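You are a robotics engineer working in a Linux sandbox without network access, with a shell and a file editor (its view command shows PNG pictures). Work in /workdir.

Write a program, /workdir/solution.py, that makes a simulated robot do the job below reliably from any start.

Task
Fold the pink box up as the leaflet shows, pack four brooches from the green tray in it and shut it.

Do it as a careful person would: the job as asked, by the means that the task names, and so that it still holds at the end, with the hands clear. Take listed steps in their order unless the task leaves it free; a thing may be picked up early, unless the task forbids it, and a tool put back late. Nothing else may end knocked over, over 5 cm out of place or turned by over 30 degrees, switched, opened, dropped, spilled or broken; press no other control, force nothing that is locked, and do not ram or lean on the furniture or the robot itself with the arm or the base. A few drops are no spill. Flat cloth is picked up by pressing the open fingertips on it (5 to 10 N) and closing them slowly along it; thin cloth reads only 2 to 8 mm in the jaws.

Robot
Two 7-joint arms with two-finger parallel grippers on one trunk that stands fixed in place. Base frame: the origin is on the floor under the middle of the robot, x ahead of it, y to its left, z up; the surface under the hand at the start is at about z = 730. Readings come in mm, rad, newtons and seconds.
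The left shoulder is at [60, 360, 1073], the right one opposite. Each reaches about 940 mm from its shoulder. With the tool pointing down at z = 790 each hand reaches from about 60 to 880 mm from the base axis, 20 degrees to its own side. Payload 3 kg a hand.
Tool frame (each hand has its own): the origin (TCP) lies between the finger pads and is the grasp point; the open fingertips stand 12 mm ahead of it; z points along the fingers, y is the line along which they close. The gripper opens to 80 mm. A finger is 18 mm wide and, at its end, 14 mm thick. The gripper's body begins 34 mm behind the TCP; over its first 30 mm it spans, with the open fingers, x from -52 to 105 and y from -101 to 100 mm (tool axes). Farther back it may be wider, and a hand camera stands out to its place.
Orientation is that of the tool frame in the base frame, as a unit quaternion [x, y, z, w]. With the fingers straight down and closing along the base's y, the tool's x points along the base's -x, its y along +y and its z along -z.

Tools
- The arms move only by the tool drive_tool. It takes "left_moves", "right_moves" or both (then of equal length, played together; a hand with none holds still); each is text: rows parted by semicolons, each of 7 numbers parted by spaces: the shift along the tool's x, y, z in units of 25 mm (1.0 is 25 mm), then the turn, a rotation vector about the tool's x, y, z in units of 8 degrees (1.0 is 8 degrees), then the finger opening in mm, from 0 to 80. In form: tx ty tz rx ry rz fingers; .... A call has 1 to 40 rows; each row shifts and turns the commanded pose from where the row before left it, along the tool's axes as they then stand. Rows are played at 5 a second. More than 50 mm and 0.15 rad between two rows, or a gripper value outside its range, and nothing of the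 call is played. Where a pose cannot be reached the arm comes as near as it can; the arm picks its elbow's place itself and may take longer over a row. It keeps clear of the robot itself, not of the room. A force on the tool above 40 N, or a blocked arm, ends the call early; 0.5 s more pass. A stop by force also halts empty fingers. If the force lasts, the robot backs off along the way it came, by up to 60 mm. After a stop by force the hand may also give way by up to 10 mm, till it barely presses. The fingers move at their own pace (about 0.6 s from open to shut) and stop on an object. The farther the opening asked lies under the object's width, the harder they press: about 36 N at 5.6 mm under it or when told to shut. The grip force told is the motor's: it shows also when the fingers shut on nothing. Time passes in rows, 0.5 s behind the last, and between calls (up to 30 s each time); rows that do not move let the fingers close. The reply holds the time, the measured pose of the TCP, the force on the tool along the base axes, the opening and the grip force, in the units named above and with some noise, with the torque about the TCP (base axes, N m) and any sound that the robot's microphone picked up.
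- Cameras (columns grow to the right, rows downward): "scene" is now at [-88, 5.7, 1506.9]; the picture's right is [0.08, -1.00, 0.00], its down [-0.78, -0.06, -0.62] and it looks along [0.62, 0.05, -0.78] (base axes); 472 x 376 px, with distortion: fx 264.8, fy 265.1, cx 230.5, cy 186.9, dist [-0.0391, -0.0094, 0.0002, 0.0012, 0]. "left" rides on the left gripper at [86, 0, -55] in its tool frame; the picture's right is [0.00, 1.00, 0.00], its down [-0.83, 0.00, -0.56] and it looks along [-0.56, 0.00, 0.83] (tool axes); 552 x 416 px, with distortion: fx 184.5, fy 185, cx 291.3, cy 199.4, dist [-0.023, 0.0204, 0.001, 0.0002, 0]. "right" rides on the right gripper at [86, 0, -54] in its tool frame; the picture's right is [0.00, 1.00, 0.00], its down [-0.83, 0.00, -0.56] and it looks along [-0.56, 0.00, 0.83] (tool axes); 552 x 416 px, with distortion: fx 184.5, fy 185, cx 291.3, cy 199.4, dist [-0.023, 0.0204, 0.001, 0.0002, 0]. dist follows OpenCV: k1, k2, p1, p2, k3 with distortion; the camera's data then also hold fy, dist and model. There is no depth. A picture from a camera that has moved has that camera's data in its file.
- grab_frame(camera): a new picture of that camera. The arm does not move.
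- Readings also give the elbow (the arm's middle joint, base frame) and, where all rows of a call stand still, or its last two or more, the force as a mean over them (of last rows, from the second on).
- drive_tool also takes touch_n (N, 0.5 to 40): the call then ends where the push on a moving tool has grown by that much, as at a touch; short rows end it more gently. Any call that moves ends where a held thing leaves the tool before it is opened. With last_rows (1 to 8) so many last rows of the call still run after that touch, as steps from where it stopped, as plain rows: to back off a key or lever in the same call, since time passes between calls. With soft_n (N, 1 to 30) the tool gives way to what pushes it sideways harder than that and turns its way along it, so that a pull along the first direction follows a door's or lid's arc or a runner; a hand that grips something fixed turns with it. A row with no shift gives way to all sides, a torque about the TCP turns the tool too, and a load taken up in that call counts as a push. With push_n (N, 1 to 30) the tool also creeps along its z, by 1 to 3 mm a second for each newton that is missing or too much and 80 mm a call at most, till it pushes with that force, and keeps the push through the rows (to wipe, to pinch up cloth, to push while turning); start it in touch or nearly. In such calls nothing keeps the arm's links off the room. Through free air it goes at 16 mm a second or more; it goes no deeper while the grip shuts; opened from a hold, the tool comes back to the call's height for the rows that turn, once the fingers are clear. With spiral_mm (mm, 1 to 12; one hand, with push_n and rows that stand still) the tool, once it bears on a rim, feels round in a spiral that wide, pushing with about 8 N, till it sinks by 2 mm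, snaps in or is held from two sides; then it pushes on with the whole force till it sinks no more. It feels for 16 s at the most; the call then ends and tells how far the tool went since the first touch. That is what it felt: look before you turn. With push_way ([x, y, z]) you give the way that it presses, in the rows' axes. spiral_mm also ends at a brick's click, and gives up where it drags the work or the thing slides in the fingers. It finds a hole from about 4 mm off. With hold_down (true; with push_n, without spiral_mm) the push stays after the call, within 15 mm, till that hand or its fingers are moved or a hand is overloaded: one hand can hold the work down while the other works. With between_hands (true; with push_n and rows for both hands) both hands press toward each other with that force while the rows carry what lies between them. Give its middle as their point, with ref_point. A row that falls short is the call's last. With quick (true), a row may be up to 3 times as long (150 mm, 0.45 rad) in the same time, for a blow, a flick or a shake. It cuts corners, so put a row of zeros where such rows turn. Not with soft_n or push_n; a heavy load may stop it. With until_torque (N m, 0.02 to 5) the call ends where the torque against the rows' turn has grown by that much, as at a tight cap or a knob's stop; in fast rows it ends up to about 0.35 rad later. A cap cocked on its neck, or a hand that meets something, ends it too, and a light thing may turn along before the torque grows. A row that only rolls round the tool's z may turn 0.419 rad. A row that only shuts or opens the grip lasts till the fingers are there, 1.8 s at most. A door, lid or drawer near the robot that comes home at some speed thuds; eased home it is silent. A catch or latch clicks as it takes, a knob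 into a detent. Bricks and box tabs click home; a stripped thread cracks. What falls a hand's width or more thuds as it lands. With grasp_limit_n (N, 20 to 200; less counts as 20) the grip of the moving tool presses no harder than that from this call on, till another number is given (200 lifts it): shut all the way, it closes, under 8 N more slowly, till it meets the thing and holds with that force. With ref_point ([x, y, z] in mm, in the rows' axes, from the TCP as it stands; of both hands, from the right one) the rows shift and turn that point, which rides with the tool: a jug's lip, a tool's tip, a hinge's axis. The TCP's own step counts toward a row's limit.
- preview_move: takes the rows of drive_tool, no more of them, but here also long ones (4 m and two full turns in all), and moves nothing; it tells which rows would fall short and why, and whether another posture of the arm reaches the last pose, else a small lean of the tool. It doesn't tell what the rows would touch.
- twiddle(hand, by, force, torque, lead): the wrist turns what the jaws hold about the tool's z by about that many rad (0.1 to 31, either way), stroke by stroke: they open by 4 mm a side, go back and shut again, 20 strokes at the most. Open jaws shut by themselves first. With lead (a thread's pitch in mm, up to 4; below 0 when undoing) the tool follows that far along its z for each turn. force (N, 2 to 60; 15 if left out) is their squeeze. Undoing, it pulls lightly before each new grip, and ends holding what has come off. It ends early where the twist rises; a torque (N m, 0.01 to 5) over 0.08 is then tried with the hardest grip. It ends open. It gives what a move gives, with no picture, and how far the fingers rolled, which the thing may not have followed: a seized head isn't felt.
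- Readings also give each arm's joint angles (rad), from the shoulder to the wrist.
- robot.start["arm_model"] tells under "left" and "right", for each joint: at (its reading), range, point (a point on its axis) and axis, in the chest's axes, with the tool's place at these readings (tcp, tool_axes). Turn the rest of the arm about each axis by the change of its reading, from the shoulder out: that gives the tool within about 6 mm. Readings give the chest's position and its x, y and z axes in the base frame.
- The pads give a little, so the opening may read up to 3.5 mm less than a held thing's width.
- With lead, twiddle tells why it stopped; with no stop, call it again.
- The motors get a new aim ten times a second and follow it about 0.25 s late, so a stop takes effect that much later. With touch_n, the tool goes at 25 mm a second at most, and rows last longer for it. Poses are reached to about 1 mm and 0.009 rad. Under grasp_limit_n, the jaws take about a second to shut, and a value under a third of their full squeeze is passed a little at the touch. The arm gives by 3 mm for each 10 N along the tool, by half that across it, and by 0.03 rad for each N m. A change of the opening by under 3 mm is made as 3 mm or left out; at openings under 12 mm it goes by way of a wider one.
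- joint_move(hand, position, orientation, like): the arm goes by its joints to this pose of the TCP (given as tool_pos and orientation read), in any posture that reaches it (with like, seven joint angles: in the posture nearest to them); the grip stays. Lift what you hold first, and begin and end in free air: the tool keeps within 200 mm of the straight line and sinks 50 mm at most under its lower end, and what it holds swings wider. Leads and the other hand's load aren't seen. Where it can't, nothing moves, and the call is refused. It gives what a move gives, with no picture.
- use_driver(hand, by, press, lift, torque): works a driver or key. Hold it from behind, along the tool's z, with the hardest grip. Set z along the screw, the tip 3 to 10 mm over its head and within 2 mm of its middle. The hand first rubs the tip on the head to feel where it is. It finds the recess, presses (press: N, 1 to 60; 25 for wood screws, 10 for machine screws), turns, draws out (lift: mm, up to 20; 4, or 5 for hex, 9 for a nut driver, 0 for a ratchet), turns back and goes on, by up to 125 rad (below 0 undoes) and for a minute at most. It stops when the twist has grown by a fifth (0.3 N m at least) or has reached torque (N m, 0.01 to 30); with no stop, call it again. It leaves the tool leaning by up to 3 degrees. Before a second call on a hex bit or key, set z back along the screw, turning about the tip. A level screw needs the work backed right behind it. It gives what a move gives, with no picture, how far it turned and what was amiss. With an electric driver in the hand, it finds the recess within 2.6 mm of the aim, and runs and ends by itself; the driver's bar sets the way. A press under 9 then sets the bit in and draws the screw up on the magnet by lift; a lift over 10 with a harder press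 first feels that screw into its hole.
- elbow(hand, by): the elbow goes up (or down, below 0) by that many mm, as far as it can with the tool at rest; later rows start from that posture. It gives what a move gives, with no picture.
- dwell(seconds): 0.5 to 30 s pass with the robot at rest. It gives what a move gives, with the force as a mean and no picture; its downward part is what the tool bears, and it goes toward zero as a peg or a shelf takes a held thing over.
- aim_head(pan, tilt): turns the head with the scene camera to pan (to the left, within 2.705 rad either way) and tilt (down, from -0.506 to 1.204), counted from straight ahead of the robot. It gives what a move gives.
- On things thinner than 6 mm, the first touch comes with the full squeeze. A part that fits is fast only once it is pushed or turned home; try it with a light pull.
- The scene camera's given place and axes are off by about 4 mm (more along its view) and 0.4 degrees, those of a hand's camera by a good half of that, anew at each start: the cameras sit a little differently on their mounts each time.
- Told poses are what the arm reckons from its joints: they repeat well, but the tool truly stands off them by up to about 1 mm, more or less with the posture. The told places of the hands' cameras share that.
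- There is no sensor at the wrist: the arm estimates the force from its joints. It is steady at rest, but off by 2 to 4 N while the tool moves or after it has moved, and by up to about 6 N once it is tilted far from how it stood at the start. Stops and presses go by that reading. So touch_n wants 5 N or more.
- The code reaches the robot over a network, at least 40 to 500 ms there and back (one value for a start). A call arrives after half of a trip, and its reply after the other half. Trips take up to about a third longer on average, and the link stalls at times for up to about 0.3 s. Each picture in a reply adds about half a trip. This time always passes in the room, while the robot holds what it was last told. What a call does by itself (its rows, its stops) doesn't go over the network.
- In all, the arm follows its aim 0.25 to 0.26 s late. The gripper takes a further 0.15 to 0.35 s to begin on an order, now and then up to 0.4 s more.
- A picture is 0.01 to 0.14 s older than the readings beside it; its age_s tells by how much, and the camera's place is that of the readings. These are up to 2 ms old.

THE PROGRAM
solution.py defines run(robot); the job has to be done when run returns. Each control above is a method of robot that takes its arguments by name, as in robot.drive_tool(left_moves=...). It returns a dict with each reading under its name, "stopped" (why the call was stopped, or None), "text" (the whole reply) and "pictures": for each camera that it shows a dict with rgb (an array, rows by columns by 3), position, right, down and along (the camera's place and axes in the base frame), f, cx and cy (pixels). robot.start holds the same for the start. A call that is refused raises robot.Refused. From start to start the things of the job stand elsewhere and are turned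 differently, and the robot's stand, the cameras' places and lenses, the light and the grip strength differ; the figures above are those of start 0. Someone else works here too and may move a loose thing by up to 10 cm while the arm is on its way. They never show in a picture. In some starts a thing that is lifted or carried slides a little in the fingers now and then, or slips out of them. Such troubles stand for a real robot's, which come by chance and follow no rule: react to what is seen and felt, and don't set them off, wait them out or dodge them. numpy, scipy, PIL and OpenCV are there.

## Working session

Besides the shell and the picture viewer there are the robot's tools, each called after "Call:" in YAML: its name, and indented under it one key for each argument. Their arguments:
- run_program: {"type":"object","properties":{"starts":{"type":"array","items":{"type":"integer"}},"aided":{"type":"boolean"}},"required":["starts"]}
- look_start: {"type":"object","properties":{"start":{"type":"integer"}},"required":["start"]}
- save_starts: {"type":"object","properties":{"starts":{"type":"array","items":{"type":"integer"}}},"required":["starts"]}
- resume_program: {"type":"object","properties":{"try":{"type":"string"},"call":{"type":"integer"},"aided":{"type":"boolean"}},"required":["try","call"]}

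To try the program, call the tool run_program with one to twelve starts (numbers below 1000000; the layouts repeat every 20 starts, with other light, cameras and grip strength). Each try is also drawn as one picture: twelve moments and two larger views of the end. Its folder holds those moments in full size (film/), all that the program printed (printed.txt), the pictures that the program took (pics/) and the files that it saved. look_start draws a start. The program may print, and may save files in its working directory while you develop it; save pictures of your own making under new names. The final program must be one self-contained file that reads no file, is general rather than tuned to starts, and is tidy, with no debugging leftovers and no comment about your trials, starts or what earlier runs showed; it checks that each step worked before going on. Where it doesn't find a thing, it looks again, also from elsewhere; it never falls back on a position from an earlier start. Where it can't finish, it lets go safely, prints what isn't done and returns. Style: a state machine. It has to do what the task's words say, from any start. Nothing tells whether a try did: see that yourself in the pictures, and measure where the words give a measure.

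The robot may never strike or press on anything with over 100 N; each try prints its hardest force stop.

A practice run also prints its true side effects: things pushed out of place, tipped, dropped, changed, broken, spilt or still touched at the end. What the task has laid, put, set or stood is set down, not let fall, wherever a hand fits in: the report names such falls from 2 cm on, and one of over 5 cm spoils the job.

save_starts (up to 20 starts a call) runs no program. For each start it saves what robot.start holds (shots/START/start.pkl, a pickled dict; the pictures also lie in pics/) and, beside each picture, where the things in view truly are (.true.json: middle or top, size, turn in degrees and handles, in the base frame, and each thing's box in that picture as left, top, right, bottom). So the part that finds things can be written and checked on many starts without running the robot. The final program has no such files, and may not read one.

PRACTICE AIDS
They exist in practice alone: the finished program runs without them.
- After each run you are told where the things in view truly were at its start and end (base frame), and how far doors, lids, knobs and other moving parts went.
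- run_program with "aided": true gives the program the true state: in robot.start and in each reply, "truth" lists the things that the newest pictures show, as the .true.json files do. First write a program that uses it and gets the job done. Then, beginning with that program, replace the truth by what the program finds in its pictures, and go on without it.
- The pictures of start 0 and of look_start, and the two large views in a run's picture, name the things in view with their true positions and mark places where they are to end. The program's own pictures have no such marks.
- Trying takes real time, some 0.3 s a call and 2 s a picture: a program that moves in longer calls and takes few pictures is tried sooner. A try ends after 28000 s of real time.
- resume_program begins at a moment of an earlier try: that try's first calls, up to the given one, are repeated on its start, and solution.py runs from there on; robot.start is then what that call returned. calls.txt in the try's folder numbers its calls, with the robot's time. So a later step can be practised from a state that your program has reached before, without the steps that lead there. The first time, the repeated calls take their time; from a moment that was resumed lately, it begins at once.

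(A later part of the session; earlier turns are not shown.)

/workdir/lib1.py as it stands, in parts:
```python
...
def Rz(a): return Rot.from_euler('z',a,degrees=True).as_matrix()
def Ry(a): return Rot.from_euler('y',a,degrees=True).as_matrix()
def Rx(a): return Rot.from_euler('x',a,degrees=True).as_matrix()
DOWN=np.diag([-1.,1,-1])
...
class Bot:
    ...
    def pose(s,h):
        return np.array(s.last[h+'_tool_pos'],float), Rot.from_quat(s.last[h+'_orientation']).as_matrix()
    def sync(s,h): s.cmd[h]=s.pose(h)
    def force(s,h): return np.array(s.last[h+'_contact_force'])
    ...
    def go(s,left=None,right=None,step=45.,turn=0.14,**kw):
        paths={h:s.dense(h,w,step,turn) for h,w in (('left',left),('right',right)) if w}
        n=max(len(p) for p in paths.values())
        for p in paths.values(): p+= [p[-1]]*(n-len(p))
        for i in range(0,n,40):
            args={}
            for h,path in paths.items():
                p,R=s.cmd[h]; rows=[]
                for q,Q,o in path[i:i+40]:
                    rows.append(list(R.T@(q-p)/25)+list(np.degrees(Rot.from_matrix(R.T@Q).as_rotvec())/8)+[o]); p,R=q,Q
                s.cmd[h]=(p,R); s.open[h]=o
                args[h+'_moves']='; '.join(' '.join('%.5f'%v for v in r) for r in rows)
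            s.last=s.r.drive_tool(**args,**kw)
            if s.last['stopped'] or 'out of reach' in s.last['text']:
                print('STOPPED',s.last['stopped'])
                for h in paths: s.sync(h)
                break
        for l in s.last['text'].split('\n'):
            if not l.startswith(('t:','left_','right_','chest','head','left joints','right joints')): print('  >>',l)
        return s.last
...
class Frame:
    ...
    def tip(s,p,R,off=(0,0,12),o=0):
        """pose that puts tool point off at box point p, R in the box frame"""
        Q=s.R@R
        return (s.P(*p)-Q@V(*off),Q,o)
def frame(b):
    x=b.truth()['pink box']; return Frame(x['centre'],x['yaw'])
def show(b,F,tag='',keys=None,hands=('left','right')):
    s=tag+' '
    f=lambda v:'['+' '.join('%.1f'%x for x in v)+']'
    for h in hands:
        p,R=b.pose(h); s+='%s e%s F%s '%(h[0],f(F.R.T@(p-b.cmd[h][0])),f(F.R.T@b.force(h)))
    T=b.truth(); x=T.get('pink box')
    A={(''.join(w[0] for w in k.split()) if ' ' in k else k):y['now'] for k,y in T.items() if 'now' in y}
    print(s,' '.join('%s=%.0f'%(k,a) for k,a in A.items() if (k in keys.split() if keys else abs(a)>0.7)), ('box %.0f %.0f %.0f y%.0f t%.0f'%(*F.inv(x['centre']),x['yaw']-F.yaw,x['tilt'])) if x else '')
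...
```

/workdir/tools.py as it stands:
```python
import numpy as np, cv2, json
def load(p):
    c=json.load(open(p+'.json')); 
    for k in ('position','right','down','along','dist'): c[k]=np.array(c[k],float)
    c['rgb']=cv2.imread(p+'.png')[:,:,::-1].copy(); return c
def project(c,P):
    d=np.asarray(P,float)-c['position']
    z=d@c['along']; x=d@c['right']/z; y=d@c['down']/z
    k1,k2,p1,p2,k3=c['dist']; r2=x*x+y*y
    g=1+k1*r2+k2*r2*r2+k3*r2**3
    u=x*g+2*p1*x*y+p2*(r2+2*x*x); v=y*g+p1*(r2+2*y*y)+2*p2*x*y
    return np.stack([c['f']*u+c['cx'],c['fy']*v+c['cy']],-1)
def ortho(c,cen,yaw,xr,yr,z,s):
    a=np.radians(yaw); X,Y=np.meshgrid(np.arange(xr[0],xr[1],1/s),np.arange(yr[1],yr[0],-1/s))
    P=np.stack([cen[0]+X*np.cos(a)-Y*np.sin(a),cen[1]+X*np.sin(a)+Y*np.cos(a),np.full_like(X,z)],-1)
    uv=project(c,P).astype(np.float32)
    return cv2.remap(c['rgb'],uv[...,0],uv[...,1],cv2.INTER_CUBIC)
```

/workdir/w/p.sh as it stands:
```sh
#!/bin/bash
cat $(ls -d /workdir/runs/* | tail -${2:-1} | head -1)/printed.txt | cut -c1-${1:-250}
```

Call:
run_program:
  starts: [17]
  aided: true

```text
start 17: the program ran to its end; ended at 64 s after 22 calls; force stops 0; side effects: brooch box is still touched; picture: runs/008_start17/film.png
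truly, at the start (base frame, mm): pink box middle [526.0, 114.0, 731.0], turned -5.0 degrees; brooch middle [626.0, -287.0, 746.0], turned 38.0 degrees; pink box inside top [526.0, 115.0, 733.0], turned -5.0 degrees; brooch middle [676.0, -232.0, 746.0], turned -42.0 degrees; brooch middle [570.0, -237.0, 746.0], turned 78.0 degrees; brooch middle [620.0, -181.0, 746.0], turned -2.0 degrees; green tray middle [623.0, -234.0, 735.0], turned 138.0 degrees; pink box right side middle [631.0, 104.0, 731.0], turned to -0.0 degrees (shut 90.0, open 0.0); box leaflet middle [878.0, 152.0, 863.0], turned -95.0 degrees; pink box right back ear middle [640.0, 199.0, 731.0], turned to 0.0 degrees (shut 90.0, open 0.0); pink box right front ear middle [622.0, 7.0, 731.0], turned to -0.0 degrees (shut 90.0, open 0.0); pink box back wall middle [534.0, 210.0, 731.0], turned to -0.0 degrees (shut 90.0, open 0.0); pink box right lid wing middle [638.0, 294.0, 731.0], turned to 0.0 degrees (shut 90.0, open 0.0); pink box front wall middle [517.0, 18.0, 731.0], turned to -0.0 degrees (shut 90.0, open 0.0); pink box wall top middle [514.0, -10.0, 731.0], turned to -0.0 degrees (shut 90.0, open 0.0); pink box lid middle [543.0, 300.0, 731.0], turned to 0.0 degrees (shut 90.0, open 0.0)
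truly, at the end (base frame, mm): pink box middle [525.0, 113.0, 731.0], turned -6.0 degrees; brooch middle [626.0, -287.0, 746.0], turned 38.0 degrees; pink box inside top [525.0, 115.0, 733.0], turned -6.0 degrees; brooch middle [676.0, -232.0, 746.0], turned -42.0 degrees; brooch middle [570.0, -237.0, 746.0], turned 78.0 degrees; brooch middle [620.0, -181.0, 746.0], turned -2.0 degrees; pink box back wall middle [535.0, 209.0, 731.0], turned to 0.1 degrees (shut 90.0, open 0.0); pink box right front ear middle [619.0, 5.0, 734.0], turned to -0.0 degrees (shut 90.0, open 0.0); pink box right side middle [630.0, 101.0, 734.0], turned to 6.8 degrees (shut 90.0, open 0.0); pink box left side middle [419.0, 125.0, 732.0], turned to 0.1 degrees (shut 90.0, open 0.0); pink box left back ear middle [430.0, 220.0, 732.0], turned to 1.4 degrees (shut 90.0, open 0.0); pink box front wall middle [514.0, 18.0, 732.0], turned to -0.0 degrees (shut 90.0, open 0.0); pink box right back ear middle [640.0, 197.0, 735.0], turned to 0.7 degrees (shut 90.0, open 0.0); pink box wall top middle [511.0, -10.0, 732.0], turned to -0.0 degrees (shut 90.0, open 0.0); pink box lid middle [546.0, 299.0, 732.0], turned to -0.1 degrees (shut 90.0, open 0.0); pink box inner wall middle [508.0, -37.0, 732.0], turned to -0.0 degrees (shut 90.0, open 0.0)
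truly, parts that move: pink box right side turns from 90 (shut) to 0 (open) degrees: -0 at the start, -0 to 15 on the way, 6.8 at the end; pink box right back ear turns from 90 (shut) to 0 (open) degrees: 0 at the start, 0 to 0.7 on the way, 0.7 at the end; pink box right front ear turns from 90 (shut) to 0 (open) degrees: -0 at the start, -0 to -0 on the way, -0 at the end; pink box back wall turns from 90 (shut) to 0 (open) degrees: -0 at the start, -0 to 1.8 on the way, 0.1 at the end; pink box right lid wing turns from 90 (shut) to 0 (open) degrees: 0 at the start, 0 to 0 on the way, 0 at the end; pink box front wall turns from 90 (shut) to 0 (open) degrees: -0 at the start, -0 to -0 on the way, -0 at the end; pink box wall top turns from 90 (shut) to 0 (open) degrees: -0 at the start, -0 to -0 on the way, -0 at the end; pink box lid turns from 90 (shut) to 0 (open) degrees: 0 at the start, -0.1 to 0 on the way, -0.1 at the end
 l e[1.0 -1.3 8.5] F[-4.4 1.2 22.1] r e[1.8 -1.0 1.0] F[2.7 -0.8 1.3]   box 0 0 1 y0 t0
a25 l e[1.0 -1.3 8.6] F[-4.5 1.2 22.1] r e[2.1 -2.4 -1.5] F[5.6 -2.6 -2.1]  bw=2 rs=15 lbe=2 box -1 -1 4 y-1 t2
a50 l e[1.0 -1.3 8.5] F[-4.2 0.9 22.2] r e[0.0 -0.4 0.0] F[0.2 0.2 -0.6]  rs=7 lbe=2 box -1 -1 1 y-1 t0
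rel  rs=7 lbe=2 box -1 -1 1 y-1 t0
in r e[0.8 -0.9 0.1] F[-0.3 -1.4 -0.6]  rs=7 lbe=1 box -1 -1 1 y-1 t0
in r e[0.3 -1.1 0.3] F[-0.0 0.2 -0.1]  rs=7 lbe=1 box -1 -1 1 y-1 t0
u90 r e[0.4 -1.3 0.4] F[0.5 -0.1 -1.1]  rs=7 lbe=1 box -1 -1 1 y-1 t0
  rel  rs=7 lbe=1 box -1 -1 1 y-1 t0
u80 r e[0.4 -1.5 0.7] F[-0.3 -0.7 0.4]  rs=7 lbe=1 box -1 -1 1 y-1 t0
  rel  rs=7 lbe=1 box -1 -1 1 y-1 t0
u70 r e[0.1 -1.6 0.6] F[-1.5 -0.9 0.0]  rs=7 lbe=1 box -1 -1 1 y-1 t0
  rel  rs=7 lbe=1 box -1 -1 1 y-1 t0
u62 r e[0.3 -1.0 0.5] F[0.2 -0.6 -0.9]  rs=7 lbe=1 box -1 -1 1 y-1 t0
  rel  rs=7 lbe=1 box -1 -1 1 y-1 t0
u54 r e[-0.2 -1.4 0.6] F[-0.1 -0.1 0.5]  rs=7 lbe=1 box -1 -1 1 y-1 t0
  rel  rs=7 lbe=1 box -1 -1 1 y-1 t0
  20s  rs=7 lbe=1 box -1 -1 1 y-1 t0
```

```bash
cd /workdir; cat >> lib1.py <<'EOF'
def look(b,*cams):
    for c in cams: b.r.grab_frame(camera=c)
EOF
cat > steps.py <<'EOF'
def side(b,F,sg,tops=(115,)):
    """sg=+1 far side"""
    hp,hh=('right','left') if sg>0 else ('left','right')
    vh,vp=(20,-20) if sg>0 else (-20,20)
    lean=10 if sg>0 else 28
    uh=-sg*(20 if sg>0 else 35)
    RH=Ry(-sg*lean)@DOWN; offh=(sg*9,0,12)
    def P(r,th,lean,dz=0):
        t=np.radians(th)
        return F.tip((sg*(81.5+r*np.cos(t)+1.0*np.sin(t)),vp,1.5+r*np.sin(t)-1.0*np.cos(t)+dz),Ry(sg*lean)@DOWN,(sg*9,0,12))
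    b.go(**{hh:[F.tip((uh,vh,120),RH,offh)],hp:[P(58,0,-3,120)]})
    b.go(**{hh:[F.tip((uh,vh,10),RH,offh)],hp:[P(58,0,-3,10)]})
    b.go(**{hh:[F.tip((uh,vh,-4),RH,offh)],hp:[P(52,0,-3)]},step=3); show(b,F)
    b.go(**{hp:[P(45.5,0,-3)]},step=2); show(b,F)
    ths=np.arange(3,31,3)
    b.go(**{hp:[P(45.5,t,np.interp(t,[0,9,30],[-3,-3,15])) for t in ths]}); show(b,F,'30')
    b.go(**{hp:[P(np.interp(t,[30,40,60],[45.5,45,36]),t,np.interp(t,[30,60],[15,30])) for t in np.arange(33,61,3)]}); show(b,F,'60')
    a=60
    for top in tops:
        b.go(**{hp:[P(36,t,30) for t in np.arange(a,top+1,5)]}); show(b,F,'top %d'%top,hands=[hp])
        a=top-40
        b.go(**{hp:[P(36,t,30) for t in np.arange(top,a-1,-10)]}); show(b,F,'  rel',hands=[])
    b.go(**{hh:[F.tip((uh,vh,120),RH,offh)],hp:[P(58,0,0,120)]})
EOF
cat lib1.py steps.py > solution.py; cat >> solution.py <<'EOF'
def run(robot):
    b=Bot(robot); F=frame(b)
    side(b,F,-1,(80,100,110,120))
    side(b,F,1,(120,))
    look(b,'left','right')
EOF
```

```text
(no output)
```

Call:
run_program:
  starts: [17]
  aided: true

```text
start 17: the program ran to its end; ended at 53 s after 26 calls; force stops 0; side effects: none; picture: runs/009_start17/film.png
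truly, at the start (base frame, mm): pink box middle [526.0, 114.0, 731.0], turned -5.0 degrees; brooch middle [626.0, -287.0, 746.0], turned 38.0 degrees; pink box inside top [526.0, 115.0, 733.0], turned -5.0 degrees; brooch middle [676.0, -232.0, 746.0], turned -42.0 degrees; brooch middle [570.0, -237.0, 746.0], turned 78.0 degrees; brooch middle [620.0, -181.0, 746.0], turned -2.0 degrees; green tray middle [623.0, -234.0, 735.0], turned 138.0 degrees; pink box right side middle [631.0, 104.0, 731.0], turned to -0.0 degrees (shut 90.0, open 0.0); box leaflet middle [878.0, 152.0, 863.0], turned -95.0 degrees; pink box right back ear middle [640.0, 199.0, 731.0], turned to 0.0 degrees (shut 90.0, open 0.0); pink box right front ear middle [622.0, 7.0, 731.0], turned to -0.0 degrees (shut 90.0, open 0.0); pink box back wall middle [534.0, 210.0, 731.0], turned to -0.0 degrees (shut 90.0, open 0.0); pink box right lid wing middle [638.0, 294.0, 731.0], turned to 0.0 degrees (shut 90.0, open 0.0); pink box front wall middle [517.0, 18.0, 731.0], turned to -0.0 degrees (shut 90.0, open 0.0); pink box wall top middle [514.0, -10.0, 731.0], turned to -0.0 degrees (shut 90.0, open 0.0); pink box lid middle [543.0, 300.0, 731.0], turned to 0.0 degrees (shut 90.0, open 0.0)
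truly, at the end (base frame, mm): pink box middle [528.0, 113.0, 731.0], turned -6.0 degrees; brooch middle [626.0, -287.0, 746.0], turned 38.0 degrees; pink box inside top [528.0, 115.0, 733.0], turned -6.0 degrees; brooch middle [676.0, -232.0, 746.0], turned -42.0 degrees; brooch middle [570.0, -237.0, 746.0], turned 78.0 degrees; brooch middle [620.0, -181.0, 746.0], turned -2.0 degrees; pink box right side middle [633.0, 101.0, 732.0], turned to 0.6 degrees (shut 90.0, open 0.0); pink box back wall middle [539.0, 209.0, 732.0], turned to 0.0 degrees (shut 90.0, open 0.0); pink box right front ear middle [622.0, 5.0, 732.0], turned to 0.0 degrees (shut 90.0, open 0.0); pink box left side middle [422.0, 125.0, 732.0], turned to 1.0 degrees (shut 90.0, open 0.0); pink box left back ear middle [433.0, 220.0, 732.0], turned to 0.0 degrees (shut 90.0, open 0.0); pink box front wall middle [517.0, 18.0, 732.0], turned to 0.0 degrees (shut 90.0, open 0.0); pink box right back ear middle [644.0, 197.0, 732.0], turned to 0.0 degrees (shut 90.0, open 0.0); pink box wall top middle [514.0, -10.0, 732.0], turned to -0.0 degrees (shut 90.0, open 0.0); pink box left front ear middle [412.0, 28.0, 732.0], turned to -0.0 degrees (shut 90.0, open 0.0); pink box lid middle [549.0, 299.0, 732.0], turned to -0.0 degrees (shut 90.0, open 0.0)
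truly, parts that move: pink box right side turns from 90 (shut) to 0 (open) degrees: -0 at the start, -0 to 0.7 on the way, 0.6 at the end; pink box right back ear turns from 90 (shut) to 0 (open) degrees: 0 at the start, 0 to 0 on the way, 0 at the end; pink box right front ear turns from 90 (shut) to 0 (open) degrees: -0 at the start, -0 to -0 on the way, 0 at the end; pink box back wall turns from 90 (shut) to 0 (open) degrees: -0 at the start, -0 to 0.1 on the way, 0 at the end; pink box right lid wing turns from 90 (shut) to 0 (open) degrees: 0 at the start, 0 to 0 on the way, 0 at the end; pink box front wall turns from 90 (shut) to 0 (open) degrees: -0 at the start, -0 to -0 on the way, 0 at the end; pink box wall top turns from 90 (shut) to 0 (open) degrees: -0 at the start, -0 to -0 on the way, -0 at the end; pink box lid turns from 90 (shut) to 0 (open) degrees: 0 at the start, 0 to 0 on the way, -0 at the end
 l e[-0.2 -0.4 0.4] F[-1.7 1.6 1.4] r e[1.1 0.3 6.8] F[-3.2 -2.2 14.1]   box 0 0 1 y0 t0
 l e[-2.7 -0.8 -0.3] F[-6.8 1.0 2.1] r e[1.1 0.4 6.8] F[-2.8 -1.7 13.8]   box 0 0 1 y0 t0
30 l e[0.0 -0.9 -0.0] F[-0.7 2.2 -0.5] r e[2.2 0.5 6.8] F[-0.1 -0.3 13.5]  ls=1 box 2 0 1 y-1 t0
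60 l e[0.6 -0.4 0.9] F[-0.9 1.2 -0.9] r e[2.2 0.5 6.8] F[-0.5 -0.7 13.2]  ls=1 box 2 0 1 y-1 t0
top 80 l e[0.1 -0.4 0.4] F[0.7 1.8 0.2]  ls=1 box 2 0 1 y-1 t0
STOPPED None
  >> left hand out of reach, approached as far as the arm can: row 4 (row 4: joint 6 at its end (1 is at the shoulder); short by 4.0 mm and 0.0 rad)
  rel  ls=1 box 2 0 1 y-1 t0
STOPPED None
  >> left hand out of reach, approached as far as the arm can: row 1 (row 1: joint 6 at its end (1 is at the shoulder); short by 9.0 mm and 0.0 rad)
top 100 l e[0.0 0.0 0.0] F[1.1 1.2 -2.6]  ls=1 box 2 0 1 y-1 t0
  rel  ls=1 box 2 1 1 y-1 t0
top 110 l e[0.1 1.4 0.1] F[0.3 2.1 -1.8]  ls=1 box 2 1 1 y-1 t0
  rel  ls=1 box 2 1 1 y-1 t0
top 120 l e[0.1 0.8 -0.2] F[-0.8 2.0 -1.3]  ls=1 box 2 1 1 y-1 t0
  rel  ls=1 box 2 1 1 y-1 t0
STOPPED None
  >> left hand out of reach, approached as far as the arm can: row 4 (row 4: the arm would meet the other arm; short by 21.0 mm and 0.035 rad)
STOPPED None
  >> left hand out of reach, approached as far as the arm can: row 1 (row 1: the arm would meet the other arm; short by 26.0 mm and 0.0 rad)
 l e[-0.3 0.9 7.2] F[-2.5 4.7 12.2] r e[-0.8 -0.3 -0.3] F[1.3 0.8 3.1]  ls=1 box 3 0 1 y-1 t0
 l e[-1.4 0.3 7.3] F[-4.3 2.8 12.5] r e[3.8 -2.6 -0.2] F[10.2 -0.8 1.0]  ls=1 box 2 -1 1 y-1 t0
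30 l e[-1.3 0.3 7.3] F[-5.2 2.7 13.3] r e[-0.7 -0.1 -1.1] F[1.5 0.7 -0.4]  ls=1 box 2 -1 1 y-1 t0
60 l e[-1.1 0.3 7.3] F[-4.2 2.4 12.2] r e[1.7 -3.7 -0.5] F[1.7 0.1 0.0]  ls=1 box 2 -1 1 y-1 t0
top 120 r e[2.0 -3.3 -2.5] F[0.6 0.8 -0.2]  ls=1 box 2 -1 1 y-1 t0
  rel  ls=1 box 2 -1 1 y-1 t0
```

```bash
cd /workdir; cat > w/maps.py <<'EOF'
import sys; sys.path.insert(0,'/workdir')
from tools import *
ims=[]
for i in range(20):
    c=load('shots/%d/pics/000_scene'%i); s=0.3
    Y,X=np.meshgrid(np.arange(800,-400,-1/s),np.arange(1000,250,-1/s))
    uv=project(c,np.stack([X,Y,730+0*X],-1)).astype(np.float32)
    im=cv2.remap(c['rgb'],uv[...,0],uv[...,1],cv2.INTER_CUBIC)
    im=np.clip(im*(140/im.mean()),0,255).astype(np.uint8)
    for x in range(300,1000,100):
        for y in range(-400,800,100): cv2.circle(im,(int((800-y)*s),int((1000-x)*s)),1,(0,0,255) if y else (255,0,0),-1)
        cv2.putText(im,str(x),(0,int((1000-x)*s)+3),0,0.3,(0,0,255))
    cv2.putText(im,str(i),(330,15),0,0.5,(0,0,0),2)
    ims.append(im)
cv2.imwrite('w/o.png',np.vstack([np.hstack(ims[r*4:r*4+4]) for r in range(5)])[:,:,::-1])
EOF
python3 w/maps.py
```

```text
(no output)
```

View /workdir/w/o.png

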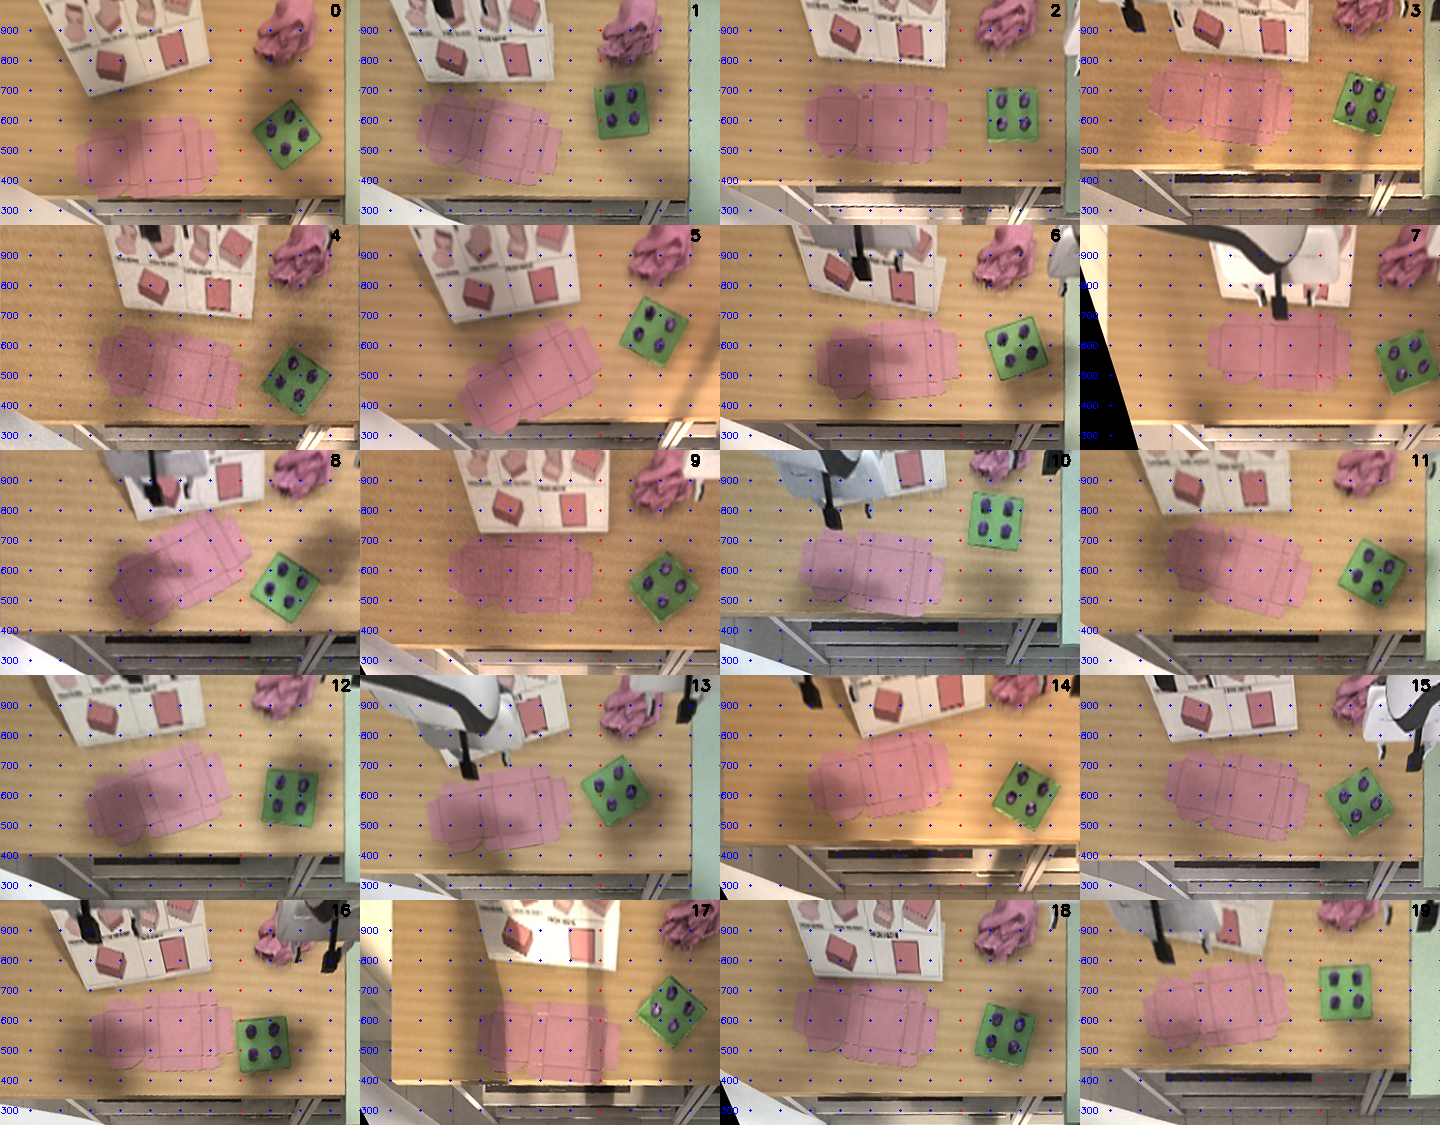

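```bash
cd /workdir; cat > steps.py <<'EOF'
def side(b,F,sg,tops=(115,),l0=-15):
    """sg=+1 far side"""
    hp,hh=('right','left') if sg>0 else ('left','right')
    vh,vp=(20,-20) if sg>0 else (-20,20)
    lean=10 if sg>0 else 25
    l1=30 if sg>0 else 0
    uh=-sg*(25 if sg>0 else 35)
    RH=Ry(-sg*lean)@DOWN; offh=(sg*9,0,12)
    def P(r,th,lean,dz=0):
        t=np.radians(th)
        return F.tip((sg*(81.5+r*np.cos(t)+1.0*np.sin(t)),vp,1.5+r*np.sin(t)-1.0*np.cos(t)+dz),Ry(sg*lean)@DOWN,(sg*8.5,0,11.5))
    b.go(left=[F.tip((-100,200,150),DOWN)],right=[F.tip((100,-200,150),DOWN)])
    b.go(**{hh:[F.tip((uh,vh,90),RH,offh)],hp:[P(58,0,l0,90)]})
    b.go(**{hh:[F.tip((uh,vh,10),RH,offh)],hp:[P(58,0,l0,10)]})
    b.go(**{hh:[F.tip((uh,vh,-7),RH,offh)],hp:[P(52,0,l0)]},step=3); show(b,F)
    b.go(**{hp:[P(45.5,0,l0)]},step=2); show(b,F)
    b.go(**{hp:[P(45.5,t,l0) for t in np.arange(3,16,3)]}); show(b,F,'15')
    b.go(**{hp:[P(45.5,t,np.interp(t,[15,45],[l0,0])) for t in np.arange(18,46,3)]}); show(b,F,'45')
    b.go(**{hp:[P(np.interp(t,[45,55,75],[45.5,45,36]),t,np.interp(t,[45,75],[0,l1])) for t in np.arange(48,76,3)]}); show(b,F,'75',hands=[hp])
    a=75
    for top in tops:
        b.go(**{hp:[P(36,t,l1) for t in np.arange(a,top+1,5)]}); show(b,F,'top %d'%top,hands=[hp])
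        a=top-40
        b.go(**{hp:[P(36,t,l1) for t in np.arange(top,a-1,-10)]}); show(b,F,'  rel',hands=[])
    b.go(**{hh:[F.tip((uh,vh,90),RH,offh)],hp:[P(58,0,l1,90)]})
EOF
cat lib1.py steps.py > solution.py; cat >> solution.py <<'EOF'
def run(robot):
    b=Bot(robot); F=frame(b)
    side(b,F,-1,(90,110,120),-15)
    side(b,F,1,(120,),-8)
    look(b,'left','right')
EOF
```

```text
(no output)
```

Call:
run_program:
  starts: [17]
  aided: true

```text
start 17: the program ran to its end; ended at 52 s after 28 calls; force stops 0; side effects: none; picture: runs/010_start17/film.png
truly, at the start (base frame, mm): pink box middle [526.0, 114.0, 731.0], turned -5.0 degrees; brooch middle [626.0, -287.0, 746.0], turned 38.0 degrees; pink box inside top [526.0, 115.0, 733.0], turned -5.0 degrees; brooch middle [676.0, -232.0, 746.0], turned -42.0 degrees; brooch middle [570.0, -237.0, 746.0], turned 78.0 degrees; brooch middle [620.0, -181.0, 746.0], turned -2.0 degrees; green tray middle [623.0, -234.0, 735.0], turned 138.0 degrees; pink box right side middle [631.0, 104.0, 731.0], turned to -0.0 degrees (shut 90.0, open 0.0); box leaflet middle [878.0, 152.0, 863.0], turned -95.0 degrees; pink box right back ear middle [640.0, 199.0, 731.0], turned to 0.0 degrees (shut 90.0, open 0.0); pink box right front ear middle [622.0, 7.0, 731.0], turned to -0.0 degrees (shut 90.0, open 0.0); pink box back wall middle [534.0, 210.0, 731.0], turned to -0.0 degrees (shut 90.0, open 0.0); pink box right lid wing middle [638.0, 294.0, 731.0], turned to 0.0 degrees (shut 90.0, open 0.0); pink box front wall middle [517.0, 18.0, 731.0], turned to -0.0 degrees (shut 90.0, open 0.0); pink box wall top middle [514.0, -10.0, 731.0], turned to -0.0 degrees (shut 90.0, open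 0.0); pink box lid middle [543.0, 300.0, 731.0], turned to 0.0 degrees (shut 90.0, open 0.0)
truly, at the end (base frame, mm): pink box middle [528.0, 113.0, 731.0], turned -6.0 degrees; pink box inside top [528.0, 114.0, 733.0], turned -6.0 degrees; brooch middle [676.0, -232.0, 746.0], turned -42.0 degrees; brooch middle [620.0, -181.0, 746.0], turned -2.0 degrees; pink box right side middle [633.0, 102.0, 732.0], turned to 0.1 degrees (shut 90.0, open 0.0); pink box back wall middle [537.0, 209.0, 732.0], turned to 0.0 degrees (shut 90.0, open 0.0); pink box right front ear middle [624.0, 5.0, 732.0], turned to 0.0 degrees (shut 90.0, open 0.0); pink box left side middle [422.0, 123.0, 732.0], turned to 0.1 degrees (shut 90.0, open 0.0); pink box left back ear middle [432.0, 218.0, 732.0], turned to 0.1 degrees (shut 90.0, open 0.0); pink box right back ear middle [643.0, 198.0, 732.0], turned to 0.1 degrees (shut 90.0, open 0.0); pink box front wall middle [518.0, 17.0, 732.0], turned to 0.0 degrees (shut 90.0, open 0.0); pink box left front ear middle [413.0, 26.0, 732.0], turned to -0.0 degrees (shut 90.0, open 0.0); pink box wall top middle [515.0, -11.0, 732.0], turned to -0.0 degrees (shut 90.0, open 0.0); pink box lid middle [546.0, 299.0, 732.0], turned to -0.0 degrees (shut 90.0, open 0.0); pink box inner wall middle [513.0, -38.0, 732.0], turned to -0.0 degrees (shut 90.0, open 0.0); pink box left lid wing middle [451.0, 312.0, 732.0], turned to -0.0 degrees (shut 90.0, open 0.0)
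truly, parts that move: pink box right side turns from 90 (shut) to 0 (open) degrees: -0 at the start, -0 to 12.6 on the way, 0.1 at the end; pink box right back ear turns from 90 (shut) to 0 (open) degrees: 0 at the start, 0 to 0.1 on the way, 0.1 at the end; pink box right front ear turns from 90 (shut) to 0 (open) degrees: -0 at the start, -0 to -0 on the way, 0 at the end; pink box back wall turns from 90 (shut) to 0 (open) degrees: -0 at the start, -0 to 0.1 on the way, 0 at the end; pink box right lid wing turns from 90 (shut) to 0 (open) degrees: 0 at the start, 0 to 0 on the way, 0 at the end; pink box front wall turns from 90 (shut) to 0 (open) degrees: -0 at the start, -0 to -0 on the way, 0 at the end; pink box wall top turns from 90 (shut) to 0 (open) degrees: -0 at the start, -0 to -0 on the way, -0 at the end; pink box lid turns from 90 (shut) to 0 (open) degrees: 0 at the start, 0 to 0 on the way, -0 at the end
 l e[-0.7 -0.6 1.9] F[-0.7 2.5 1.0] r e[1.3 0.7 9.6] F[-5.8 -3.8 20.5]   box 1 0 1 y0 t0
 l e[-6.6 -0.7 2.1] F[-1.0 2.0 0.9] r e[1.4 0.7 9.6] F[-5.5 -3.4 20.4]   box 1 0 1 y0 t0
15 l e[-6.5 -0.6 1.8] F[-1.3 1.3 0.8] r e[1.5 0.8 9.6] F[-5.5 -3.1 20.0]   box 1 0 1 y0 t0
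45 l e[-6.1 -1.3 2.1] F[-0.9 1.4 0.4] r e[1.6 0.9 9.6] F[-5.1 -2.9 20.0]   box 1 0 1 y0 t0
75 l e[-6.2 -0.8 1.8] F[-0.2 2.8 0.8]   box 1 1 1 y0 t0
top 90 l e[-6.8 -0.1 2.0] F[-0.3 0.8 -0.6]   box 1 1 1 y0 t0
  rel   box 1 1 1 y0 t0
top 110 l e[-6.0 -0.3 2.2] F[-0.7 2.4 0.5]   box 1 1 1 y0 t0
  rel   box 1 1 1 y0 t0
top 120 l e[-6.8 -1.0 2.2] F[-1.5 2.4 0.2]   box 1 1 1 y0 t0
  rel   box 1 1 1 y0 t0
STOPPED None
  >> left hand out of reach, approached as far as the arm can: row 5 (row 5: the arm would meet the other arm; short by 13.0 mm and 0.017 rad)
STOPPED None
  >> left hand out of reach, approached as far as the arm can: row 1 (row 1: the arm would meet the other arm; short by 23.0 mm and 0.0 rad)
 l e[-1.0 0.7 10.1] F[-7.7 6.8 25.7] r e[-0.1 -0.4 0.3] F[1.1 -0.1 2.9]   box 2 0 1 y0 t0
 l e[-1.0 0.2 10.0] F[-7.9 5.9 28.2] r e[4.8 -2.2 0.7] F[12.5 0.8 0.7]   box 2 -1 1 y0 t0
15 l e[-1.1 -0.3 9.8] F[-8.2 5.6 28.1] r e[4.7 -2.8 -0.7] F[12.5 1.3 -0.6]  rs=13 box 1 -1 1 y-1 t0
45 l e[-1.0 -0.4 9.8] F[-7.6 5.3 27.6] r e[-0.4 -0.1 -0.4] F[1.5 0.3 0.4]   box 1 -1 1 y-1 t0
75 r e[0.1 -0.5 0.6] F[1.4 -0.2 1.0]   box 2 -1 1 y-1 t0
top 120 r e[0.6 -0.9 0.2] F[1.6 0.4 0.2]   box 2 -1 1 y-1 t0
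  rel   box 2 -1 1 y-1 t0
STOPPED None
  >> right hand out of reach, approached as far as the arm can: row 1 (row 1: the arm is stretched; short by 30.0 mm and 0.0 rad)
```

```bash
cd /workdir; python3 - <<'EOF'
s=open('lib1.py').read()
s=s.replace("""            s.last=s.r.drive_tool(**args,**kw)
""","""            s.last=s.r.drive_tool(**args,**kw)
            with open('log.pkl','ab') as f: pickle.dump(({k:v for k,v in s.last.items() if k!='pictures'},dict(s.cmd)),f)
            for h in paths:
                e=np.linalg.norm(s.pose(h)[0]-s.cmd[h][0])
                if e>3.5+0.45*np.linalg.norm(s.force(h)): print('SHORT',h,round(e,1)); s.sync(h)
""")
open('lib1.py','w').write(s)
EOF
cat > steps.py <<'EOF'
def liftside(b,F,sg,top=70):
    RH=Rx(-22)@DOWN; offh=(0,14,12); H=(-sg*25,22)
    RR=Rx(30)@Rz(-90)@DOWN; off=(-8,-14*sg,11); v=-30
    def P(r,th,dz=0):
        t=np.radians(th)
        return F.tip((sg*(81.5+r*np.cos(t)),v,0.5+r*np.sin(t)+dz),RR,off)
    b.go(left=[F.tip((*H,90),RH,offh)],right=[P(58,0,90)])
    b.go(left=[F.tip((*H,10),RH,offh)],right=[P(58,0,10)])
    b.go(left=[F.tip((*H,-7),RH,offh)],right=[P(52,0)],step=3)
    b.go(right=[P(45,0)],step=2); show(b,F,'pre')
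    b.go(right=[P(45,t) for t in np.arange(3,31,3)]); show(b,F,'30',hands=['right'])
    b.go(right=[P(45,t) for t in np.arange(33,top+1,3)]); show(b,F,'top',hands=['right'])
    b.go(right=[P(62,top-25)],step=5); show(b,F,'rel',hands=[])
    b.go(left=[F.tip((*H,90),RH,offh)],right=[P(62,top-25,50)])
def pinchside(b,F,sg,a0,tops):
    def P(th,r,o):
        t=np.radians(th)
        return F.tip((sg*(81.5+r*np.cos(t)),0,1.5+r*np.sin(t)),Ry(sg*(90-th))@Rz(-90)@DOWN,(0,0,0),o)
    b.go(left=[F.tip((0,300,200),DOWN)])
    b.go(right=[P(a0,90,40),P(a0,40,40)],step=20); show(b,F,'open',hands=['right'])
    a=a0
    for top in tops:
        b.go(right=[P(a,40,0)]*3); show(b,F,'shut',hands=['right'])
        b.go(right=[P(t,40,0) for t in np.linspace(a,top,8)]); show(b,F,'top %d'%top,hands=['right'])
        a=top-20
        b.go(right=[P(t,40,0) for t in np.linspace(top,a,4)]+[P(a,40,30)]*3); show(b,F,' rel',hands=[])
    b.go(right=[P(a,100,30)])
EOF
cat lib1.py steps.py > solution.py; cat >> solution.py <<'EOF'
def run(robot):
    b=Bot(robot); F=frame(b)
    liftside(b,F,-1)
    liftside(b,F,1)
    pinchside(b,F,1,62,(90,110,120))
    pinchside(b,F,-1,62,(115,))
    look(b,'left','right')
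EOF
```

```text
(no output)
```

Call:
run_program:
  starts: [17]
  aided: true

```text
start 17: the program ran to its end; ended at 69 s after 36 calls; force stops 8, the hardest at 54 N; side effects: none; picture: runs/011_start17/film.png
truly, at the start (base frame, mm): pink box middle [526.0, 114.0, 731.0], turned -5.0 degrees; brooch middle [626.0, -287.0, 746.0], turned 38.0 degrees; pink box inside top [526.0, 115.0, 733.0], turned -5.0 degrees; brooch middle [676.0, -232.0, 746.0], turned -42.0 degrees; brooch middle [570.0, -237.0, 746.0], turned 78.0 degrees; brooch middle [620.0, -181.0, 746.0], turned -2.0 degrees; green tray middle [623.0, -234.0, 735.0], turned 138.0 degrees; pink box right side middle [631.0, 104.0, 731.0], turned to -0.0 degrees (shut 90.0, open 0.0); box leaflet middle [878.0, 152.0, 863.0], turned -95.0 degrees; pink box right back ear middle [640.0, 199.0, 731.0], turned to 0.0 degrees (shut 90.0, open 0.0); pink box right front ear middle [622.0, 7.0, 731.0], turned to -0.0 degrees (shut 90.0, open 0.0); pink box back wall middle [534.0, 210.0, 731.0], turned to -0.0 degrees (shut 90.0, open 0.0); pink box right lid wing middle [638.0, 294.0, 731.0], turned to 0.0 degrees (shut 90.0, open 0.0); pink box front wall middle [517.0, 18.0, 731.0], turned to -0.0 degrees (shut 90.0, open 0.0); pink box wall top middle [514.0, -10.0, 731.0], turned to -0.0 degrees (shut 90.0, open 0.0); pink box lid middle [543.0, 300.0, 731.0], turned to 0.0 degrees (shut 90.0, open 0.0)
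truly, at the end (base frame, mm): pink box middle [549.0, 112.0, 732.0], turned -4.0 degrees; brooch middle [626.0, -287.0, 746.0], turned 38.0 degrees; pink box inside top [550.0, 114.0, 733.0], turned -4.0 degrees; brooch middle [676.0, -232.0, 746.0], turned -42.0 degrees; brooch middle [620.0, -181.0, 746.0], turned -2.0 degrees; pink box left side middle [445.0, 120.0, 741.0], turned to 22.0 degrees (shut 90.0, open 0.0); pink box left back ear middle [453.0, 216.0, 741.0], turned to 0.1 degrees (shut 90.0, open 0.0); pink box left front ear middle [438.0, 23.0, 741.0], turned to -0.0 degrees (shut 90.0, open 0.0); pink box front wall middle [542.0, 16.0, 732.0], turned to 0.0 degrees (shut 90.0, open 0.0); pink box back wall middle [557.0, 208.0, 731.0], turned to -0.0 degrees (shut 90.0, open 0.0); pink box wall top middle [540.0, -11.0, 732.0], turned to 0.0 degrees (shut 90.0, open 0.0); pink box inner wall middle [538.0, -39.0, 732.0], turned to -0.0 degrees (shut 90.0, open 0.0); pink box lid flap middle [570.0, 385.0, 731.0], turned to -0.0 degrees (shut 90.0, open 0.0); pink box left lid wing middle [469.0, 309.0, 732.0], turned to 0.1 degrees (shut 90.0, open 0.0); pink box right side middle [655.0, 104.0, 732.0], turned to 0.1 degrees (shut 90.0, open 0.0); pink box lid middle [564.0, 299.0, 731.0], turned to 0.0 degrees (shut 90.0, open 0.0)
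truly, parts that move: pink box right side turns from 90 (shut) to 0 (open) degrees: -0 at the start, -0 to 0.1 on the way, 0.1 at the end; pink box right back ear turns from 90 (shut) to 0 (open) degrees: 0 at the start, 0 to 0.1 on the way, 0.1 at the end; pink box right front ear turns from 90 (shut) to 0 (open) degrees: -0 at the start, -0 to -0 on the way, -0 at the end; pink box back wall turns from 90 (shut) to 0 (open) degrees: -0 at the start, -0 to 0.3 on the way, -0 at the end; pink box right lid wing turns from 90 (shut) to 0 (open) degrees: 0 at the start, 0 to 0 on the way, 0 at the end; pink box front wall turns from 90 (shut) to 0 (open) degrees: -0 at the start, -0 to -0 on the way, 0 at the end; pink box wall top turns from 90 (shut) to 0 (open) degrees: -0 at the start, -0 to -0 on the way, 0 at the end; pink box lid turns from 90 (shut) to 0 (open) degrees: 0 at the start, 0 to 0 on the way, 0 at the end
91.0
SHORT right 88.8
STOPPED stopped in row 2 (right hand): the force on the tool passed its limit at 54 N (the readings are from after the stop) (hand on the other arm); the commanded pose is now the measured one
  >> stops so far: 8, the hardest at 54 N
  >> stopped in row 2 (right hand): the force on the tool passed its limit at 54 N (the readings are from after the stop) (hand on the other arm); the commanded pose is now the measured one
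  >> stops so far: 8, the hardest at 54 N
SHORT right 45.2
STOPPED None
  >> right hand out of reach, approached as far as the arm can: row 7 (row 7: joint 7 at its end (1 is at the shoulder); short by 8.0 mm and 0.105 rad)
  >> stops so far: 8, the hardest at 54 N
open r e[0.0 0.0 0.0] F[0.9 1.2 0.6]  ls=29 box 1 0 1 y0 t0
SHORT right 33.7
STOPPED None
  >> right hand out of reach, approached as far as the arm can: row 1 (row 1: joint 7 at its end (1 is at the shoulder); short by 11.0 mm and 0.017 rad)
  >> stops so far: 8, the hardest at 54 N
shut r e[0.0 0.0 0.0] F[0.5 0.7 0.4]  ls=29 box 1 0 1 y0 t0
SHORT right 28.9
STOPPED None
  >> right hand out of reach, approached as far as the arm can: row 1 (row 1: joint 7 at its end (1 is at the shoulder); short by 22.0 mm and 0.052 rad)
  >> stops so far: 8, the hardest at 54 N
top 90 r e[0.0 0.0 0.0] F[0.6 0.8 -0.3]  ls=29 box 1 0 1 y0 t0
  >> stops so far: 8, the hardest at 54 N
 rel  ls=29 box 1 0 1 y0 t0
  >> stops so far: 8, the hardest at 54 N
shut r e[0.5 -0.4 0.3] F[0.1 0.9 -1.0]  ls=29 box 1 0 1 y0 t0
  >> stops so far: 8, the hardest at 54 N
top 110 r e[0.3 -0.7 0.2] F[1.2 -0.4 1.3]  ls=29 box 1 0 1 y0 t0
  >> stops so far: 8, the hardest at 54 N
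 rel  ls=29 box 1 0 1 y0 t0
  >> stops so far: 8, the hardest at 54 N
shut r e[-0.1 -0.6 0.1] F[1.1 -0.4 0.2]  ls=29 box 1 0 1 y0 t0
  >> stops so far: 8, the hardest at 54 N
top 120 r e[-0.6 -0.5 -0.1] F[0.8 -0.2 -0.6]  ls=29 box 1 0 1 y0 t0
  >> stops so far: 8, the hardest at 54 N
 rel  ls=29 box 1 0 1 y0 t0
  >> stops so far: 8, the hardest at 54 N
  >> stops so far: 8, the hardest at 54 N
  >> stops so far: 8, the hardest at 54 N
open r e[0.2 -0.7 -0.5] F[0.4 -1.4 2.0]  ls=15 box 13 -1 3 y0 t1
  >> stops so far: 8, the hardest at 54 N
shut r e[0.2 -0.7 -0.4] F[0.2 -1.3 1.0]  ls=22 box 23 0 2 y1 t0
  >> stops so far: 8, the hardest at 54 N
top 115 r e[0.1 -0.7 0.4] F[1.1 -0.0 0.2]  ls=22 box 23 0 2 y1 t0
  >> stops so far: 8, the hardest at 54 N
 rel  ls=22 box 23 0 2 y1 t0
  >> stops so far: 8, the hardest at 54 N
```

```bash
cd /workdir; w/p.sh | grep -v "stops so far" | head -14; ls runs/011_start17
```

```text
pre l e[2.0 -0.0 8.1] F[-3.8 0.9 19.0] r e[-2.4 0.4 0.4] F[-6.1 -1.0 1.9]   box 1 0 1 y0 t0
30 r e[-1.9 -0.6 -1.0] F[-5.6 -1.9 -2.1]  ls=25 box 2 0 1 y0 t0
top r e[-2.5 -0.5 2.5] F[-6.2 -4.6 3.9]  ls=64 box 2 0 1 y0 t0
rel  ls=29 box 2 0 1 y0 t0
SHORT left 33.4
SHORT right 263.1
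STOPPED stopped in row 3 (right hand): the force on the tool passed its limit at 40 N (the readings are from after the stop); the commanded pose is now the measured one
  >> stopped in row 3 (right hand): the force on the tool passed its limit at 40 N (the readings are from after the stop); the commanded pose is now the measured one
SHORT left 73.3
SHORT right 263.2
STOPPED stopped in row 2 (left hand): the force on the tool passed its limit at 44 N (the readings are from after the stop) (hand on the other arm); the commanded pose is now the measured one
  >> left hand out of reach, approached as far as the arm can: row 2 (row 2: the arm would meet the other arm; short by 19.0 mm and 0.0 rad)
  >> stopped in row 2 (left hand): the force on the tool passed its limit at 44 N (the readings are from after the stop) (hand on the other arm); the commanded pose is now the measured one
SHORT left 72.1
calls.txt
film
film.png
log.pkl
pics
printed.txt
solution.py
```

```bash
cd /workdir; head -9 runs/011_start17/calls.txt; python3 - <<'EOF'
s=open('lib1.py').read()
s=s.replace("'right joints')): print","'right joints','stops so far','stopped in')): print")
s=s.replace("print('STOPPED',s.last['stopped'])","print('STOPPED',(s.last['stopped'] or '')[:110])")
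open('lib1.py','w').write(s)
EOF
cat lib1.py steps.py > solution.py; cat >> solution.py <<'EOF'
def run(robot):
    b=Bot(robot); F=frame(b); sg=-1
    RH=Rx(-24)@DOWN; offh=(0,14,12); H=(35,58)
    RR=Rx(30)@Rz(-90)@DOWN; off=(-8,-14*sg,11); v=-62
    def P(r,th,dz=0):
        t=np.radians(th)
        return F.tip((sg*(81.5+r*np.cos(t)+1.5*np.sin(t)),v,1.5+r*np.sin(t)-1.5*np.cos(t)+dz),RR,off)
    b.go(left=[F.tip((*H,20),RH,offh)],right=[P(62,40,20)])
    b.go(left=[F.tip((*H,-5),RH,offh)],right=[P(62,10)],step=5)
    b.go(right=[P(45,20),P(45,40),P(45,60),P(36,75)],step=4); show(b,F,'75')
    a=75
    for top in (90,105,120,135,150,165):
        b.go(right=[P(36,t) for t in np.arange(a,top+1,5)]); show(b,F,'top %d'%top,hands=['right'])
        a=top-75
        b.go(right=[P(36+max(0,60-t)*0.6,t) for t in np.arange(top,a-1,-10)]); show(b,F,'  rel',hands=[])
        b.go(right=[P(36+max(0,70-t)*0.6,t) for t in np.arange(a,top,10)]); a=top
    look(b,'left','right')
EOF
```

```text
1 3.4 s drive_tool
2 4.6 s drive_tool
3 6.3 s drive_tool
4 7.7 s drive_tool
5 10.2 s drive_tool
6 13.4 s drive_tool
7 15.2 s drive_tool
8 16.3 s drive_tool
9 18.5 s drive_tool
```

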